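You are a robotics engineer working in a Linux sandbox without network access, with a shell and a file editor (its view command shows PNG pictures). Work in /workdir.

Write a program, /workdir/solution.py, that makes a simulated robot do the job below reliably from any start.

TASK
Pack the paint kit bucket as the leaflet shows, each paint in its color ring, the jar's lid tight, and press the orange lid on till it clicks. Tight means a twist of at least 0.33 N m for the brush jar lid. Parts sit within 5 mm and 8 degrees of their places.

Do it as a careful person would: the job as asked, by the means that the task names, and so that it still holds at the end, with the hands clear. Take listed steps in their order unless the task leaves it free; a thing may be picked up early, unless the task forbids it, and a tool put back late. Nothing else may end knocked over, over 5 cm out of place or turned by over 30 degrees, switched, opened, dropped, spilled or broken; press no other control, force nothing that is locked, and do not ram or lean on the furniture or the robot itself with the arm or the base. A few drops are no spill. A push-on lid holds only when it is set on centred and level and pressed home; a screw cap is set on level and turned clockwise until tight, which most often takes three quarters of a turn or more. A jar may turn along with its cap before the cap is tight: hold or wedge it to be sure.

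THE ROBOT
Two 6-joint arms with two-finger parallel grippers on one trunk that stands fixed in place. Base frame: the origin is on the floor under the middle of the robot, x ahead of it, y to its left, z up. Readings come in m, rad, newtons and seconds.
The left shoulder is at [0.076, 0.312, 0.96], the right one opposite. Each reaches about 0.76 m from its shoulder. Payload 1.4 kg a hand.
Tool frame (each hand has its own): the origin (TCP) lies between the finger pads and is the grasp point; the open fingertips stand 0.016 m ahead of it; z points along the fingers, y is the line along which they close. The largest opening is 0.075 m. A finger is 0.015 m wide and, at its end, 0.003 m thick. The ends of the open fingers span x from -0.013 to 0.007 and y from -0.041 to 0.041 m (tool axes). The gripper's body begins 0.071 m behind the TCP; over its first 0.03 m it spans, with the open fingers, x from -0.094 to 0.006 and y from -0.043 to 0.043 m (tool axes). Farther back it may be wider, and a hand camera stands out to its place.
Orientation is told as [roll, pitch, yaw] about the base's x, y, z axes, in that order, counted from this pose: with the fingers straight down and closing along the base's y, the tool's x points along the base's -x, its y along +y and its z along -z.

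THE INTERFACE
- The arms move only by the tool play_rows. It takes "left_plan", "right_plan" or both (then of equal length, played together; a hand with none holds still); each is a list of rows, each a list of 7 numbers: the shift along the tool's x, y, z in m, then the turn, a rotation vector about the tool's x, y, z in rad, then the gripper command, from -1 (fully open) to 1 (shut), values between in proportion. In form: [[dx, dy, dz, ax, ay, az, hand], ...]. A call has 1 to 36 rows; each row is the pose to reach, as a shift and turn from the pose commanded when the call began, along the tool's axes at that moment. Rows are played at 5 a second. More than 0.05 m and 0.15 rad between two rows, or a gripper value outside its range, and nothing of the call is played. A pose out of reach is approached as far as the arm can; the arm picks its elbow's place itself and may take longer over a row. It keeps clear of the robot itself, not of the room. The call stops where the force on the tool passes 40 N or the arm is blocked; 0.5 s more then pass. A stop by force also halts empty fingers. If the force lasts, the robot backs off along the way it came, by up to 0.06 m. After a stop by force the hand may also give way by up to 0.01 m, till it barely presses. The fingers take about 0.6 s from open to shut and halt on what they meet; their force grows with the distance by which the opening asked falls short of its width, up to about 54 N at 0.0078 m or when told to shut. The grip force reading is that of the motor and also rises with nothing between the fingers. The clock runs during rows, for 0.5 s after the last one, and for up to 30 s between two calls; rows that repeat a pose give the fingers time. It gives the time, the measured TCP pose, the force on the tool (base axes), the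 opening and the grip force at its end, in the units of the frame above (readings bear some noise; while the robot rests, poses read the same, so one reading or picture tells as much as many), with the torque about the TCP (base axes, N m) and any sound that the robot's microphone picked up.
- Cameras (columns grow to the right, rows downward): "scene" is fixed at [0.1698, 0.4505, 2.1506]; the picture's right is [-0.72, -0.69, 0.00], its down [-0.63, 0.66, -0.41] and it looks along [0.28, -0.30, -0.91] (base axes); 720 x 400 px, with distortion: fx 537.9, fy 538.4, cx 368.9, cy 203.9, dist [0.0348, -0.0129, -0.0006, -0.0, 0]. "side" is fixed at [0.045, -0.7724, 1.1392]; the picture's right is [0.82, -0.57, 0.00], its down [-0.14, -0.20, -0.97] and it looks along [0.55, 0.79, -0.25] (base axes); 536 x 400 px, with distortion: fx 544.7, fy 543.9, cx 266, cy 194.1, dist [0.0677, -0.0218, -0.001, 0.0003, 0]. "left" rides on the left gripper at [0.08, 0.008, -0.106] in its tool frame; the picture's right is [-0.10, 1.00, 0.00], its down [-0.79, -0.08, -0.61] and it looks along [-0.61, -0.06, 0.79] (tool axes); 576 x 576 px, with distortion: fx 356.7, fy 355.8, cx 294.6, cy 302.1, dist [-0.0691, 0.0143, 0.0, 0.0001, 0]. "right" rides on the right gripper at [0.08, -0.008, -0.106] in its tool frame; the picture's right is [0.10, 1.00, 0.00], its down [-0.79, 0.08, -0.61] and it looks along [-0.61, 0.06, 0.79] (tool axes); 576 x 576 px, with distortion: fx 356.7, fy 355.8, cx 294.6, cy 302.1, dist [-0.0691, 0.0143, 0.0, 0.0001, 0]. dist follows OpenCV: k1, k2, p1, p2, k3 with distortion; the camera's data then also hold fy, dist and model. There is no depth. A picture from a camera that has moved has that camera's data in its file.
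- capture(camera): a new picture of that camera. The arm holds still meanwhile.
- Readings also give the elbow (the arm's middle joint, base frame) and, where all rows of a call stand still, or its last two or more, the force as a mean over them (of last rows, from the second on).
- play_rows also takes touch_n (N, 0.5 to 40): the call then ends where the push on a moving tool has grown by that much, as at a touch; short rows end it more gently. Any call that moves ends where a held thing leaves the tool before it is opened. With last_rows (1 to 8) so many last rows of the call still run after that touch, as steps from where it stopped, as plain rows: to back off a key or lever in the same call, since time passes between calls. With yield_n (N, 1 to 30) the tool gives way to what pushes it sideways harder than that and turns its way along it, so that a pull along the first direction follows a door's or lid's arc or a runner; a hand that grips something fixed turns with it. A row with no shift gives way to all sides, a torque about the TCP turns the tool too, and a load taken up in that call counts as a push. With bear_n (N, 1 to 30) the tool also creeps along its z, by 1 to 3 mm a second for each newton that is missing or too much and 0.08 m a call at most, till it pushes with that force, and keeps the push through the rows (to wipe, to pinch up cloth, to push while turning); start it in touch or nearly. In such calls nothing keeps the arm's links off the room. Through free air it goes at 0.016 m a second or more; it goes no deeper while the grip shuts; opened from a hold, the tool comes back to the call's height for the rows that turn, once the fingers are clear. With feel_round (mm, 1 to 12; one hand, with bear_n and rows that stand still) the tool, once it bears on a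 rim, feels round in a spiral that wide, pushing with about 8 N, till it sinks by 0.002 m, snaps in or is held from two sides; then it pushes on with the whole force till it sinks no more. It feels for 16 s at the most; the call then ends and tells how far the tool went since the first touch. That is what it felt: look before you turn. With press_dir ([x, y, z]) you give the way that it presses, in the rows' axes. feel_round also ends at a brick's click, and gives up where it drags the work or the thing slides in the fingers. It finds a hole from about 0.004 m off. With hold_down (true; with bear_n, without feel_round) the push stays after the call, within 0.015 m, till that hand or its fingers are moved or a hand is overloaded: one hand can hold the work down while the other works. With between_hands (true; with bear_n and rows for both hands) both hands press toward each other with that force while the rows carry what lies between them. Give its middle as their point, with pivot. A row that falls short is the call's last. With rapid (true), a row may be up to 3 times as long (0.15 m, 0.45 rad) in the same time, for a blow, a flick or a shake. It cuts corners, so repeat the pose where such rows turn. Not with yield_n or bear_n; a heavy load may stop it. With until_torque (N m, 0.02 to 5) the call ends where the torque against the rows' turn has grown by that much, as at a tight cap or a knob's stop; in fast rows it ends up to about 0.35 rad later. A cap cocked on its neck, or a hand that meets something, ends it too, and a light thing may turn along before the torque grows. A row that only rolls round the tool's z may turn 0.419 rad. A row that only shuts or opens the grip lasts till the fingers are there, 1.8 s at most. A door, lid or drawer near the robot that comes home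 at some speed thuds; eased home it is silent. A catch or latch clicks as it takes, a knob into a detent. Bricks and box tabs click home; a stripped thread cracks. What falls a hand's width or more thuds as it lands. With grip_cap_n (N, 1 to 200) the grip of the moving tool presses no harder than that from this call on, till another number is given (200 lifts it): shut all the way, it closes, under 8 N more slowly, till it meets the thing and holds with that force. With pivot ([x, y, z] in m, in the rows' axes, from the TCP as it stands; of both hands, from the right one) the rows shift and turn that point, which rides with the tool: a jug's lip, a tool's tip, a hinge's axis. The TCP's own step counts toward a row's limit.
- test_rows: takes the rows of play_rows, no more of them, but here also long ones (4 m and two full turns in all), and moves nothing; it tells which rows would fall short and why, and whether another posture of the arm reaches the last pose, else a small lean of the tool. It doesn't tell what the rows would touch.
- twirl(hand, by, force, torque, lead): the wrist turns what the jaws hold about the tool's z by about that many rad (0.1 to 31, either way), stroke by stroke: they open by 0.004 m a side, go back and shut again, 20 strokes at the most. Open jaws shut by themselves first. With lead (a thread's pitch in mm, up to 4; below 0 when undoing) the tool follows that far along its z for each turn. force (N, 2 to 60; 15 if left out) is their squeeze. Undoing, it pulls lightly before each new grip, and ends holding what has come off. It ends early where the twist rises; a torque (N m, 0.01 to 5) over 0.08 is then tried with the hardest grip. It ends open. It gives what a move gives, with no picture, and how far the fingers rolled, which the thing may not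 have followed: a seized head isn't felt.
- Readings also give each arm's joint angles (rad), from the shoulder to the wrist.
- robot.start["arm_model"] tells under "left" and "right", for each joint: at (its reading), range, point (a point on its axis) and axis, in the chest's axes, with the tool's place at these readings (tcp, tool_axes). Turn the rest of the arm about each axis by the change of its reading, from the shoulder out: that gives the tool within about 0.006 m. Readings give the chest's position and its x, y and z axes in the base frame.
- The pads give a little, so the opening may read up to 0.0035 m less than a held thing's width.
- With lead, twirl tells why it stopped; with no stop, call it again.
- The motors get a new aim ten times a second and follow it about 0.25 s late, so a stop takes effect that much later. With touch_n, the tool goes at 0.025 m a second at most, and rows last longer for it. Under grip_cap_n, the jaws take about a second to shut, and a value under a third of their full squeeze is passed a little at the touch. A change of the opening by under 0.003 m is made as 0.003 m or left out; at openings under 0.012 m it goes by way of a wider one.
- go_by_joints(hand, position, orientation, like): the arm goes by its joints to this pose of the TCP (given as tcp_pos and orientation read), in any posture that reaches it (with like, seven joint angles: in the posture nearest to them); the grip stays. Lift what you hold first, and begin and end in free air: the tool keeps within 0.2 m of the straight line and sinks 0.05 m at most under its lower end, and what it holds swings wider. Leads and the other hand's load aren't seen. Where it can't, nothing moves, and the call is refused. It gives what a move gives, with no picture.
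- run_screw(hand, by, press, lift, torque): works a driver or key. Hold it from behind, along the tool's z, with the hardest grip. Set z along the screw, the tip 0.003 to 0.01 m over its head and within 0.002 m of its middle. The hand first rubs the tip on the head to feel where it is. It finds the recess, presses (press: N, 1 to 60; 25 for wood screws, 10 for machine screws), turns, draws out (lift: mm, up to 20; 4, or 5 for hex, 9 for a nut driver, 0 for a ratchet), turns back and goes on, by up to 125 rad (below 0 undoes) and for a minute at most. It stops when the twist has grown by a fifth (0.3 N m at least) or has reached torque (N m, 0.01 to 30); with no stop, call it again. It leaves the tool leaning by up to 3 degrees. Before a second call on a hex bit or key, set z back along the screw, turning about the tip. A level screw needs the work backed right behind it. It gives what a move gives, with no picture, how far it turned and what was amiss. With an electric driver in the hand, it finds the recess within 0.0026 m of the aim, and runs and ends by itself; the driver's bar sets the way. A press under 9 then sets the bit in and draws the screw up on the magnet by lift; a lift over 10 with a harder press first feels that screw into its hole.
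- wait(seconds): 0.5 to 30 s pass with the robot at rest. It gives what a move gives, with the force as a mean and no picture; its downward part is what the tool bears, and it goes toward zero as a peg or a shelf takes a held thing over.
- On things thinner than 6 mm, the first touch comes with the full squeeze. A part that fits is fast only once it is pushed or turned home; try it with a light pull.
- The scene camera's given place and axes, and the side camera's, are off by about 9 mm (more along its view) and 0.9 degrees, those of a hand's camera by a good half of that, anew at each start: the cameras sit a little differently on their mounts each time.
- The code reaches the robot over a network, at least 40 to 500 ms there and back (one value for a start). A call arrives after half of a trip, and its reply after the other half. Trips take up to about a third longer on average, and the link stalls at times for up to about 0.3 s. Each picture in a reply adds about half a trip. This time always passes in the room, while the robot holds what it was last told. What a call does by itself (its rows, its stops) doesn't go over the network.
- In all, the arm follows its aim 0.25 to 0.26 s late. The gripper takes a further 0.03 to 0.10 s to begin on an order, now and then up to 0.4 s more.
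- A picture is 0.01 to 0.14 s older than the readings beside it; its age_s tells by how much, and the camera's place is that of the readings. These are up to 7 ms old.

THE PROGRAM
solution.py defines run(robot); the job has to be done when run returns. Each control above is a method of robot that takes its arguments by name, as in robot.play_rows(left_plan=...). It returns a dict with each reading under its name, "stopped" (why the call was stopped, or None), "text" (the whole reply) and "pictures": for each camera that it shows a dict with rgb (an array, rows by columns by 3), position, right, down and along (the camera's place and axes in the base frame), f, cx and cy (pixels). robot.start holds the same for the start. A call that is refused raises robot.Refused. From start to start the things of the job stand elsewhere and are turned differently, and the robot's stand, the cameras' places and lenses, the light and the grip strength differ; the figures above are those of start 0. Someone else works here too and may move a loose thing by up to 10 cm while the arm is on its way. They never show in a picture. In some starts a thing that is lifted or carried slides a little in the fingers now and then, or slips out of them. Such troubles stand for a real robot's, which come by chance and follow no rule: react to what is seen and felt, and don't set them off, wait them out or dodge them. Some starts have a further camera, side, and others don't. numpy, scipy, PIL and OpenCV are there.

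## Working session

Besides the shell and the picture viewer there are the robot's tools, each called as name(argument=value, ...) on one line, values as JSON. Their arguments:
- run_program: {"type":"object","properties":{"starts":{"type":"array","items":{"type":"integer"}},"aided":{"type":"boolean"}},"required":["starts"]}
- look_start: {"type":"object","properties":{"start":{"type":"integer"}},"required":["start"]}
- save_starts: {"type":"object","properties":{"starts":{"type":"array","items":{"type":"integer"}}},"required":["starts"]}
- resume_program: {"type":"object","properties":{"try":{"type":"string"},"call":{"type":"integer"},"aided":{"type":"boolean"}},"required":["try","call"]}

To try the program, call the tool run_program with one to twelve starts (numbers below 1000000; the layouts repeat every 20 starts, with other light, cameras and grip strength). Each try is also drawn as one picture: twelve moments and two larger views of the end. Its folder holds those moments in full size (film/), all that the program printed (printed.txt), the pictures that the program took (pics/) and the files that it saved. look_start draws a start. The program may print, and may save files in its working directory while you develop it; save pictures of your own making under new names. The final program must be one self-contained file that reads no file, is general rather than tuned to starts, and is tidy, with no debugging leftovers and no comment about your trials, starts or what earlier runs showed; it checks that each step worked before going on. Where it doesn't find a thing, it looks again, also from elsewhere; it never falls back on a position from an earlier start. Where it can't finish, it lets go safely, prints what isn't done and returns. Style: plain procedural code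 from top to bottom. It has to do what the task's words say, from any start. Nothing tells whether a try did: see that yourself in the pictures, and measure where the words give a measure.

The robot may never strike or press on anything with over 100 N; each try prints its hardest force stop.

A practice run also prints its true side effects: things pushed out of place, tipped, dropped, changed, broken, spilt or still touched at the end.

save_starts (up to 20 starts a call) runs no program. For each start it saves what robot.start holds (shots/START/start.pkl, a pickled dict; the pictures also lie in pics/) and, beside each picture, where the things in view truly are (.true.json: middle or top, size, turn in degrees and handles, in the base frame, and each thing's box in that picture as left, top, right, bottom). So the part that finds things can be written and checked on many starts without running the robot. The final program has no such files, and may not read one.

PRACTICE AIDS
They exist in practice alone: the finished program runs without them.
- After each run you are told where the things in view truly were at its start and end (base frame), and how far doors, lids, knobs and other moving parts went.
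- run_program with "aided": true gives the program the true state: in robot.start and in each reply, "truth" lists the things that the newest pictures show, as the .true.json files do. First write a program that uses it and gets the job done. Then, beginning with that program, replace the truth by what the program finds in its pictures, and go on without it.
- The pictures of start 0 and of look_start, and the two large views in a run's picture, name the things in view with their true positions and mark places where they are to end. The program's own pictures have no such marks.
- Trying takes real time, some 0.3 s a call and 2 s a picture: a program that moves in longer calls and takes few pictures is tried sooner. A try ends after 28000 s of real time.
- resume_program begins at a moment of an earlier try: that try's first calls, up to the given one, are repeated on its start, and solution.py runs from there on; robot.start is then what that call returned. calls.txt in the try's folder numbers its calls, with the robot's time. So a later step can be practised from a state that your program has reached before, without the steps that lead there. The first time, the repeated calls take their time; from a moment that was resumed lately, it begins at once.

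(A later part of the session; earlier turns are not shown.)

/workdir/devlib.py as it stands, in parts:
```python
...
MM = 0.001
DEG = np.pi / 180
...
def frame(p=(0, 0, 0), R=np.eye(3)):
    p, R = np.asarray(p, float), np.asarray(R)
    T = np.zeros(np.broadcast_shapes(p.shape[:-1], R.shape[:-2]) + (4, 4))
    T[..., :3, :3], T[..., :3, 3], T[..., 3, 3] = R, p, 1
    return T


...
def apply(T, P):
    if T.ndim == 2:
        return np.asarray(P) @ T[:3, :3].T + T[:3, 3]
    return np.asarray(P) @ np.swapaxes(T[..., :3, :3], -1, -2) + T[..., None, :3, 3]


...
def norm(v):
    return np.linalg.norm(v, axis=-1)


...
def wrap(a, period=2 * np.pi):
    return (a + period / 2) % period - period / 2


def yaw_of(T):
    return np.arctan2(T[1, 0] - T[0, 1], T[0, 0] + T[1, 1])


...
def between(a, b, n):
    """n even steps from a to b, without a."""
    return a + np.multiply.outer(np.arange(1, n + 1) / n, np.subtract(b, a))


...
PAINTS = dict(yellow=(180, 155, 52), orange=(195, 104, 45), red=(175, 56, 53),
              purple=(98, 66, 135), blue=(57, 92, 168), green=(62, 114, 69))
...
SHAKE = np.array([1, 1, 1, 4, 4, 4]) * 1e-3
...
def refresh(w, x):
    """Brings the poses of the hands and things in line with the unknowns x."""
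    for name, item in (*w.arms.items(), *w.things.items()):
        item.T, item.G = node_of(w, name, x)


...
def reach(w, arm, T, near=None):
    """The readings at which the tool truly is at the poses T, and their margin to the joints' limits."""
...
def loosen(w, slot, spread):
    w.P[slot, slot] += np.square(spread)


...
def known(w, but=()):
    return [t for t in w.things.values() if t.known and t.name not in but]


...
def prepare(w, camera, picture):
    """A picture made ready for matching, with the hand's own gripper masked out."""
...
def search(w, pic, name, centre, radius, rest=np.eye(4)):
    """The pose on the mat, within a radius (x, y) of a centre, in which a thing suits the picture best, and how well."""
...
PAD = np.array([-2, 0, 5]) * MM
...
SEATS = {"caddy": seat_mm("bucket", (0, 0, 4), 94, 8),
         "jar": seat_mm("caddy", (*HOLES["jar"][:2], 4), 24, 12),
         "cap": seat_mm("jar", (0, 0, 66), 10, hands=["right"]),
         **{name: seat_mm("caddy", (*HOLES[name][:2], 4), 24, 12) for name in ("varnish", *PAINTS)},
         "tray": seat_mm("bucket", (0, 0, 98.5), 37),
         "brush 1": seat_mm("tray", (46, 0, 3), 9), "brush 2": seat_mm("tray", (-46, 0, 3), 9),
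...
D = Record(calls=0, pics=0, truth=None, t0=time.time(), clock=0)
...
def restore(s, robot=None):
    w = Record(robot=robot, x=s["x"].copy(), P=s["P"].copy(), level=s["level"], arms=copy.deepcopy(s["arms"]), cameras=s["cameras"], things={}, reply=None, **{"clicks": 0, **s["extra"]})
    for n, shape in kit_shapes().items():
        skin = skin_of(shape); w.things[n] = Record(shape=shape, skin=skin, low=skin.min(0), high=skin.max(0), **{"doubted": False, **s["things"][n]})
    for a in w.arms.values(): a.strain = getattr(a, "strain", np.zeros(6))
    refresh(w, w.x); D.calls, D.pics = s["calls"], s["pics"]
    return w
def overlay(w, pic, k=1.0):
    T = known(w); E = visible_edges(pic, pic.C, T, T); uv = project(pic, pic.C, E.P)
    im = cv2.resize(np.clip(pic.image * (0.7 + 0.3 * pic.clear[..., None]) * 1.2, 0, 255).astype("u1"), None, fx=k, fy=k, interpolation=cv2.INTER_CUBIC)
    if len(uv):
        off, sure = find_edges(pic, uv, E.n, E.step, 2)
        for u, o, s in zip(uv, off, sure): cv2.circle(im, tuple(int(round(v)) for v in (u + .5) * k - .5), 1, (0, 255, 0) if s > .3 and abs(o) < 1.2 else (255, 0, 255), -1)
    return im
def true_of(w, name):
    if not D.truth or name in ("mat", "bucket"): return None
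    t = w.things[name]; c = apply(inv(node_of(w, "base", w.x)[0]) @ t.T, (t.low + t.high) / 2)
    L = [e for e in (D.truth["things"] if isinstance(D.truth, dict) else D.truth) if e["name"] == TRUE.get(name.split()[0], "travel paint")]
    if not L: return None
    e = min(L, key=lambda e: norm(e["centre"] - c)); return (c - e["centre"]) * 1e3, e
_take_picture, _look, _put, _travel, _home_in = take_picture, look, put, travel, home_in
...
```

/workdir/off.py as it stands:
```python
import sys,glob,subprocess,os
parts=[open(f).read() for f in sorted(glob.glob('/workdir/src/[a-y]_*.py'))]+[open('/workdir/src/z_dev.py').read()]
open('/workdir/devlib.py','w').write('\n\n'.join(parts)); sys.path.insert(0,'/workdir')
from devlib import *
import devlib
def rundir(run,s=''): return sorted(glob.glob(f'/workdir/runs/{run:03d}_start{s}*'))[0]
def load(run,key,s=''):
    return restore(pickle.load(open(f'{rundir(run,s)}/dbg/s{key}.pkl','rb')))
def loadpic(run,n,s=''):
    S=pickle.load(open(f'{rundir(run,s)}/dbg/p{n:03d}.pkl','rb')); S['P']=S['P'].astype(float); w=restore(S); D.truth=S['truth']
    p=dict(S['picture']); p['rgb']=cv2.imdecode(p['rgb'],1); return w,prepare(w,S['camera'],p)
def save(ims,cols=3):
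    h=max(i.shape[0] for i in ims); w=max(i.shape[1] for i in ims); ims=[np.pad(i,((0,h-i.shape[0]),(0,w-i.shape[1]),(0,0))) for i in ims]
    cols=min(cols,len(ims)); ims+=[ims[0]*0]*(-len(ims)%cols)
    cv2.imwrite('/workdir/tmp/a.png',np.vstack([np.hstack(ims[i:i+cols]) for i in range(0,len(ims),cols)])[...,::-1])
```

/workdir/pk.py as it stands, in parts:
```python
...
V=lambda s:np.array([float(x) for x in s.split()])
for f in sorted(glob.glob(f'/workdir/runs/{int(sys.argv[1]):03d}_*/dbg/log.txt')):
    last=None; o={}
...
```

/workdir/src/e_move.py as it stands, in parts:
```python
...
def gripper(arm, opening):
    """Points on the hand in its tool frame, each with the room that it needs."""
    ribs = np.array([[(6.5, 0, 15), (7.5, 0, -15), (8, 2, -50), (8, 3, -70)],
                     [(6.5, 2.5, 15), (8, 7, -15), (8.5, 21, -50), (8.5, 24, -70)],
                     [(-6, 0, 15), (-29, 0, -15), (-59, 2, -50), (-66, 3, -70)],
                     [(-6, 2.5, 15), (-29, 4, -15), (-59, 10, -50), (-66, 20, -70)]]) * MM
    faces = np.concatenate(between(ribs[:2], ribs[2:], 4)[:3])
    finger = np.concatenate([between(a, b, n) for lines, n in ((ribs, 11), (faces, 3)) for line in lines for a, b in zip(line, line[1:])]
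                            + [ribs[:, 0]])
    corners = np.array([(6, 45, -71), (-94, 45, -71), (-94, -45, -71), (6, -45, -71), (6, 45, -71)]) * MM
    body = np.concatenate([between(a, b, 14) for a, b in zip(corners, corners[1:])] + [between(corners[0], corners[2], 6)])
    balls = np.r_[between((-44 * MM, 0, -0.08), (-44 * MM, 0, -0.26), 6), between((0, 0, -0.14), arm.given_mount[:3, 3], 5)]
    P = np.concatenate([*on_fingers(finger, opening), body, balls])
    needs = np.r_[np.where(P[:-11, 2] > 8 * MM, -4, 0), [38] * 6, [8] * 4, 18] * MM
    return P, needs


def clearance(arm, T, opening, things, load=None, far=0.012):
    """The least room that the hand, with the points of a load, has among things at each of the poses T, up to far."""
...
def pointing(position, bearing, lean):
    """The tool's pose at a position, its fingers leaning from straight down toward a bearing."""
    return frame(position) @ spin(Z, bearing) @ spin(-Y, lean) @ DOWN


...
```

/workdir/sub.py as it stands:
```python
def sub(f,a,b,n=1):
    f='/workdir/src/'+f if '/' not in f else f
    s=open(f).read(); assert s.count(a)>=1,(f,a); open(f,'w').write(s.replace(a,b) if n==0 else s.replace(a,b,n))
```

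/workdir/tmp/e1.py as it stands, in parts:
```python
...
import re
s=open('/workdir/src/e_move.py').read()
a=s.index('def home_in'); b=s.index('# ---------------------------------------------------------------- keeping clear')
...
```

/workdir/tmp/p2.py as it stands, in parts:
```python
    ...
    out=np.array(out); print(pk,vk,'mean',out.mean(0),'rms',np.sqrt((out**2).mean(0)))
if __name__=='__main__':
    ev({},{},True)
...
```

```bash
cd /workdir; python - <<'E'
from sub import sub
sub('src/e_move.py','''    ribs = np.array([[(6.5, 0, 15), (7.5, 0, -15), (8, 2, -50), (8, 3, -70)],
                     [(6.5, 2.5, 15), (8, 7, -15), (8.5, 21, -50), (8.5, 24, -70)],
                     [(-6, 0, 15), (-29, 0, -15), (-59, 2, -50), (-66, 3, -70)],
                     [(-6, 2.5, 15), (-29, 4, -15), (-59, 10, -50), (-66, 20, -70)]]) * MM
    faces = np.concatenate(between(ribs[:2], ribs[2:], 4)[:3])
    finger = np.concatenate([between(a, b, n) for lines, n in ((ribs, 11), (faces, 3)) for line in lines for a, b in zip(line, line[1:])]
                            + [ribs[:, 0]])
''','''    ribs = np.array([[(6.5, 0, 15), (7.5, 0, -15), (8, 1, -31), (8, 2, -55), (8, 3, -70)],
                     [(6.5, 2.5, 15), (8, 7, -15), (8, 13, -31), (8.5, 22, -55), (8.5, 24, -70)],
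                     [(-6, 0, 15), (-29, 0, -15), (-45, 1, -31), (-94, 3, -54), (-94, 3, -70)],
                     [(-6, 2.5, 15), (-29, 5, -15), (-45, 10, -31), (-94, 20, -54), (-94, 20, -70)]]) * MM
    faces = np.concatenate(between(ribs[:2], ribs[2:], 4)[:3])
    finger = np.concatenate([between(a, b, int(norm(b - a) / pitch) + 1) for lines, pitch in ((ribs, 4 * MM), (faces, 12 * MM))
                             for line in lines for a, b in zip(line, line[1:])] + [ribs[:, 0]])
''')
E
python - <<'E'
from off import *
w=load(36,17,'7') if 0 else load(36,16,'7')
print(len(gripper(w.arms['right'],.05)[0]))
T=known(w,['cap','mat','jar'])
cap=w.things['jar'].T@frame(0.066*Z); print(cap[:3,3], yaw_of(w.things['bucket'].T)/DEG)
for hand,B,Ls in (('right',np.arange(0,100,10),(-16,-12,-8,-4,0,5)),('right',np.arange(-180,-60,10),(25,30,37,45)),('left',np.arange(-150,-20,10),(25,30,37,45))):
    a=w.arms[hand]; print(hand,'   ',' '.join(f'{b:9d}' for b in B))
    for l in Ls:
        P=np.array([pointing(apply(cap,[0,0,.0135]),b*DEG,l*DEG)@frame(-PAD) for b in B])
        c=clearance(a,P,.051,T); q,m=reach(w,a,P)
        print(f'{l:4d}     ',' '.join(f'{x*1e3:4.0f}/{y:4.2f}' for x,y in zip(c,m)))
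E
```

```text
441
[ 0.4 -0.1  0.1] 0.267480429906738
right             0        10        20        30        40        50        60        70        80        90
 -16        -1/-0.15   -1/-0.30   -1/-1.00   -1/-1.00    0/-1.00    5/-0.22    3/-0.10    1/-0.00   -1/0.09   -1/0.19
 -12        -1/0.03   -1/-0.02   -0/-0.05    0/-0.06    3/-0.04    5/-0.00    2/0.05    0/0.12   -1/0.19   -1/0.26
  -8        -1/0.16   -1/0.13   -1/0.11    1/0.11    4/0.12    4/0.14    2/0.18   -1/0.22   -1/0.27   -1/0.33
  -4        -1/0.28   -1/0.26   -1/0.25   -0/0.25    2/0.25    2/0.27   -0/0.29   -1/0.32   -1/0.35   -1/0.39
   0        -1/0.39   -1/0.38   -1/0.38   -1/0.38    1/0.38    1/0.39   -1/0.40   -1/0.41   -1/0.43   -1/0.45
   5        -1/0.53   -1/0.53   -1/0.53   -1/0.53   -1/0.53   -1/0.53   -1/0.52   -1/0.52   -1/0.52   -1/0.52
right          -180      -170      -160      -150      -140      -130      -120      -110      -100       -90       -80       -70
  25        -1/-0.67    0/-0.82   -0/-0.97   -1/-1.05   -1/-0.90   -1/-0.75   -1/-0.60   -0/-0.44    0/-0.28   -1/-0.11   -1/0.07   -1/0.25
  30        -5/-0.70   -8/-0.84  -10/-0.98  -10/-1.05    2/-0.92    2/-0.78    1/-0.63    1/-0.48    0/-0.33   -1/-0.16   -8/0.02   -7/0.20
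  37        -2/-0.74   -5/-1.00  -12/-1.00  -15/-1.05   -1/-1.00    5/-1.00    3/-0.68    3/-0.55    1/-0.40   -1/-0.24   -9/-0.06   -8/0.13
  45        -1/-1.00   -1/-1.00   -8/-1.00  -19/-1.06   -8/-1.00    6/-1.00    4/-1.00    3/-1.00    2/-0.57   -1/-0.34   -9/-0.17   -7/0.02
left          -150      -140      -130      -120      -110      -100       -90       -80       -70       -60       -50       -40       -30
  25        -1/-1.00   -1/-1.00   -1/-1.00   -1/-1.00   -0/0.18    0/0.35   -1/0.46   -1/0.54   -1/0.59   -1/0.62   -1/0.63   -1/0.62   -1/0.59
  30       -10/-1.00   -7/-1.00    2/-1.00    1/0.02    1/0.34    0/0.51   -1/0.63   -1/0.72  -10/0.78   -2/0.81   -2/0.82   -1/0.81   -1/0.78
  37       -15/-1.00  -12/-1.00    4/-1.00    3/0.19    3/0.50    1/0.69   -1/0.82   -1/0.92  -16/0.99   -2/1.03   -2/1.04   -1/1.03   -1/1.00
  45       -11/-1.00  -15/-1.00   -6/-1.00    4/0.30    3/0.64    2/0.85   -1/0.96   -2/1.08  -17/1.19   -2/1.23   -2/1.25   -2/1.24   -2/1.20
```

```bash
cd /workdir; cat > bench.py <<'E'
# bench.py [variant.py ...] [only=jar,cap] [v]: replays the looks of held things, error of foot vs seat against the truth
import sys,re,glob,os,pickle
from off import *
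import devlib as L
from multiprocessing import Pool
RUNS=[r for a in sys.argv if a.startswith('runs=') for r in a[5:].split(',')] or ['036']
for a in sys.argv[1:]:
    if a.endswith('.py'): exec(open(a).read(),L.__dict__)
    elif a.startswith('x:'): exec(a[2:],L.__dict__)
only=[x for a in sys.argv if a.startswith('only=') for x in a[5:].split(',')]
def episodes():
    E=[]
    for d in [d for r in RUNS for d in sorted(glob.glob(f'/workdir/runs/{r}_*'))]:
        cur=None
        for l in open(d+'/dbg/log.txt'):
            m=re.search(r'\] set (.*) w [\d.]+ on (\w+)',l)
            if m and m.group(2) in ('caddy','jar','tray') and not (E and E[-1][:2]==(d,m.group(1)) and not took): cur=(d,m.group(1),[]); E.append(cur); took=False
            elif 'take ->' in l: took=True
            elif 'set_down ->' in l or 'lower True' in l: cur=None
            elif cur and re.search(r'look (\d+) ',l) and len(cur[2])<8: cur[2].append(int(re.search(r'look (\d+) ',l).group(1)))
    return [e for e in E if e[2] and (not only or kind(e[1]) in only)]
def kind(n): return 'paint' if n in PAINTS else n.split()[0]
def error(w,name):
    seat=SEATS[name]; a,b=true_of(w,name),true_of(w,seat.parent)
    if not a or not b: return np.full(3,np.nan)
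    par=w.things[seat.parent]; e=a[0]-b[0]
    if seat.parent!='jar':
        yt=b[1]['yaw']*DEG+np.pi/2; d=wrap(yaw_of(par.T)-yt,np.pi); r=par.T[:3,:3]@seat.local[:3,3]
        e=e-np.cross(Z*d,r)*1e3
    return e
def one(e):
    d,name,ns=e; out=[]
    for i,n in enumerate(ns):
        S=pickle.load(open(f'{d}/dbg/p{n:03d}.pkl','rb')); S['P']=S['P'].astype(float); D.truth=S['truth']; p=dict(S['picture']); p['rgb']=cv2.imdecode(p['rgb'],1)
        if i==0: w=restore(S); w.random=np.random.default_rng(1)
        else:
            for h,arm in w.arms.items():
                o=S['arms'][h]; keep,sh=np.exp(-(norm(o.q-arm.q)+0.08*(norm(o.q-arm.q)>0))/0.6),arm.slots[2]
                w.x[sh]*=keep; w.P[sh,:]*=keep; w.P[:,sh]*=keep; loosen(w,sh,SHAKE*np.sqrt(1-keep**2)); arm.q,arm.way,arm.opening=o.q,o.way,o.opening
            refresh(w,w.x)
        L.take_picture=lambda w,c:L.prepare(w,c,p); pic=L._look(w,S['camera'])
        out.append((n,error(w,name),pic.support.get(name,(0,0))[0],pic.support.get(SEATS[name].parent,(0,0))[0]))
        if 'draw' in sys.argv: cv2.imwrite(f'/workdir/tmp/bn_{d.split("start")[1]}_{n}.png',overlay(w,pic,1.5)[...,::-1])
    return out
if __name__=='__main__':
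    E=episodes(); R=Pool(2).map(one,E,1); K={}
    for e,r in zip(E,R):
        r=r[1:] or r; err=np.array([x[1] for x in r]); K.setdefault(kind(e[1]),[]).append((np.nanmean(norm(err[:,:2])**2),*np.nanmean(err,0),np.mean([x[2] for x in r]),np.mean([x[3] for x in r])))
        if 'v' in sys.argv: print(e[0].split('_')[1],e[1],r[0][0],' '.join(f'({x[1][0]:.1f} {x[1][1]:.1f} {x[1][2]:.1f})' for x in (r[0],r[len(r)//2],r[-1])),f'{r[-1][2]:.2f} {r[-1][3]:.2f}')
    print(' | '.join(f'{k}[{len(v)}] rms {np.sqrt(np.nanmean(np.array(v)[:,0])):.2f} max {np.sqrt(np.nanmax(np.array(v)[:,0])):.1f} m{np.nanmean(v,0)[1:4]} s{np.mean(v,0)[4]:.2f}/{np.mean(v,0)[5]:.2f}' for k,v in K.items()).replace(' | ','\n'))
E
time python bench.py v 2>&1 | tail -70
```

```text
start10 jar 51 (-1.0 -4.3 -0.4) (-0.9 -4.9 -0.4) (-1.9 -5.5 -0.4) 0.43 0.53
start10 cap 61 (0.6 0.3 1.1) (0.2 0.5 0.7) (0.1 1.5 0.7) 0.58 0.00
start10 jar 82 (0.3 0.1 0.2) (-0.2 0.0 -0.0) (2.0 0.2 -0.0) 0.00 0.55
start10 varnish 94 (0.5 -0.3 1.2) (1.0 -0.4 1.0) (0.9 -0.7 0.7) 0.45 0.48
start10 yellow 102 (-1.3 -1.0 -0.1) (-0.6 -1.2 0.0) (-1.1 -0.4 -0.4) 0.39 0.59
start10 orange 111 (0.6 -0.0 0.4) (0.1 -0.8 -0.0) (0.1 -0.8 -0.0) 0.19 0.45
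start10 red 117 (0.6 -0.0 -0.7) (1.7 -0.1 -0.4) (1.2 -0.0 -1.0) 0.42 0.58
start10 purple 125 (1.1 -1.7 -0.5) (1.6 -1.1 -0.6) (6.6 -6.4 -9.3) 0.58 0.61
start10 blue 134 (0.9 1.4 2.8) (-0.2 1.4 2.7) (-0.2 1.4 2.7) 0.00 0.00
start10 green 142 (1.4 0.2 0.3) (1.8 1.4 -1.0) (1.3 1.1 -1.0) 0.36 0.55
start10 brush 1 174 (0.1 0.4 0.1) (0.5 0.1 -0.1) (-0.5 0.9 0.1) 0.84 0.69
start10 brush 2 188 (115.2 -46.5 -40.1) (114.6 -46.8 -40.6) (114.6 -46.8 -40.6) 0.51 0.07
start10 dauber 1 194 (194.9 -97.1 -41.1) (195.3 -97.5 -40.6) (194.9 -96.6 -40.6) 0.04 0.04
start5 jar 57 (-1.7 -3.0 -0.3) (-1.8 -5.1 -1.1) (-1.9 -4.8 -1.2) 0.30 0.58
start5 cap 291 (1.2 1.1 1.1) (0.7 0.8 -0.0) (1.6 2.0 -0.8) 0.64 0.40
start5 jar 367 (0.6 1.1 0.0) (0.6 1.4 -0.5) (1.0 1.1 -0.8) 0.00 0.43
start5 varnish 375 (1.5 -0.9 0.6) (0.1 -1.3 0.3) (-0.5 -0.9 1.0) 0.55 0.46
start5 yellow 386 (-0.5 -1.2 0.1) (-0.6 -0.2 -0.5) (-0.6 -0.2 -0.5) 0.40 0.61
start5 orange 392 (-0.4 -1.2 0.1) (-0.6 -1.0 0.9) (-0.6 -0.6 0.3) 0.00 0.00
start5 red 399 (-0.6 -1.3 -1.0) (-1.2 -0.5 -0.3) (-1.2 -0.5 -0.3) 0.25 0.61
start5 purple 407 (0.8 -0.7 0.5) (0.8 -1.2 0.1) (0.4 -1.0 -0.6) 0.38 0.58
start5 blue 414 (-0.4 1.9 2.7) (0.3 -0.7 -0.8) (0.1 -1.0 -0.6) 0.00 0.00
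start5 green 423 (0.9 0.8 -0.9) (1.3 1.6 -0.5) (1.4 1.5 -0.6) 0.44 0.51
start5 brush 1 489 (0.5 1.2 -0.8) (0.1 0.7 -0.2) (-0.5 0.5 -0.2) 0.81 0.73
start5 brush 2 497 (0.7 0.5 0.4) (0.4 0.5 0.4) (0.4 0.5 0.4) 0.56 0.65
start5 dauber 1 503 (1.5 0.2 -1.0) (1.8 0.8 -1.5) (1.5 0.2 -0.8) 0.27 0.57
start5 dauber 2 511 (0.9 0.6 0.7) (0.3 0.2 -0.2) (0.3 0.2 -0.2) 0.13 0.56
start6 jar 55 (-0.1 -0.5 0.8) (0.4 -2.4 0.2) (0.7 -2.1 -0.2) 0.41 0.57
start6 cap 70 (1.8 0.5 1.0) (-2.2 -10.8 2.2) (0.2 -10.5 2.4) 0.71 0.00
start6 jar 102 (1.1 1.3 -0.7) (1.1 1.0 -0.9) (2.6 3.1 -1.4) 0.00 0.66
start6 varnish 110 (2.0 -2.7 -1.8) (2.8 -3.2 -2.0) (2.5 -4.1 -2.6) 0.77 0.40
start6 yellow 125 (-0.0 -0.6 -0.7) (-0.1 0.2 -0.9) (0.4 0.4 -0.8) 0.62 0.46
start6 orange 133 (-0.3 -0.9 0.6) (0.3 -0.9 0.0) (-0.5 -0.1 -0.0) 0.00 0.46
start6 red 140 (0.5 -0.6 -0.6) (0.5 -1.1 -0.1) (1.0 -0.8 0.2) 0.43 0.66
start6 purple 156 (1.0 -0.0 1.2) (0.9 -0.5 0.4) (0.8 -0.2 0.7) 0.29 0.67
start6 blue 165 (-0.5 3.4 3.6) (-0.7 2.8 3.7) (-1.9 3.6 4.2) 0.00 0.00
start6 green 176 (1.4 0.4 0.4) (2.9 1.7 -3.5) (1.5 0.6 -1.8) 0.41 0.54
start6 brush 1 194 (0.6 -1.6 -1.4) (0.0 -0.8 -1.4) (0.4 -0.5 -1.8) 0.85 0.62
start7 jar 54 (-0.5 -3.4 -0.2) (-0.3 -3.3 -0.0) (-0.9 -4.2 -0.1) 0.43 0.55
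start7 cap 69 (1.7 1.7 -2.1) (2.4 1.8 -1.9) (2.4 1.8 -1.9) 0.65 0.00
start8 jar 51 (-0.5 -2.5 0.3) (-0.2 -3.8 -0.1) (-1.4 -5.1 -0.8) 0.41 0.52
start8 cap 71 (1.1 0.4 -0.0) (1.7 0.9 -0.7) (1.9 1.3 -0.2) 0.58 0.00
start8 jar 90 (1.0 1.0 -0.2) (0.4 0.4 -0.5) (0.8 0.7 0.3) 0.00 0.67
start8 varnish 98 (1.6 -1.2 -0.9) (1.0 -0.6 -0.5) (0.5 -0.8 -0.3) 0.50 0.39
start8 yellow 106 (-0.0 -0.9 -0.7) (0.2 -0.6 0.1) (-0.2 -0.7 -0.1) 0.39 0.57
start8 orange 114 (0.4 -1.1 0.2) (-0.2 -1.2 -0.2) (-0.7 -1.2 -0.3) 0.33 0.51
start8 red 121 (0.7 -0.8 -1.3) (0.7 -1.6 -1.4) (0.5 -1.0 -1.8) 0.38 0.54
start8 purple 128 (1.5 -1.5 -0.5) (1.3 -1.2 -0.7) (1.3 -1.6 -0.1) 0.31 0.57
start8 blue 136 (0.5 1.7 2.2) (0.4 1.1 2.7) (0.4 1.1 2.7) 0.00 0.00
start8 green 142 (-0.2 -0.6 -2.5) (0.2 -1.2 -3.6) (-0.8 -1.7 -3.6) 0.36 0.48
start8 brush 1 157 (0.9 1.0 -0.7) (0.6 0.9 -0.7) (0.5 1.3 -0.8) 0.87 0.72
start9 jar 58 (-0.6 -3.0 0.6) (-1.1 -4.3 -0.4) (-1.7 -5.6 -1.0) 0.31 0.57
jar[10] rms 3.34 max 5.0 m[-0.2 -1.9 -0.3] s0.22/0.60
cap[5] rms 4.64 max 9.6 m[ 0.9 -0.8  0.2] s0.59/0.11
varnish[4] rms 2.27 max 4.1 m[ 1.1 -1.3 -0.2] s0.59/0.48
paint[24] rms 1.77 max 4.5 m[ 0.4 -0.2 -0.1] s0.36/0.51
brush[6] rms 50.65 max 124.0 m[19.4 -7.4 -7.1] s0.75/0.57
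dauber[3] rms 125.88 max 218.0 m[ 65.8 -32.  -13.9] s0.07/0.43
real	1m19.139s
user	2m32.039s
sys	0m0.782s
```

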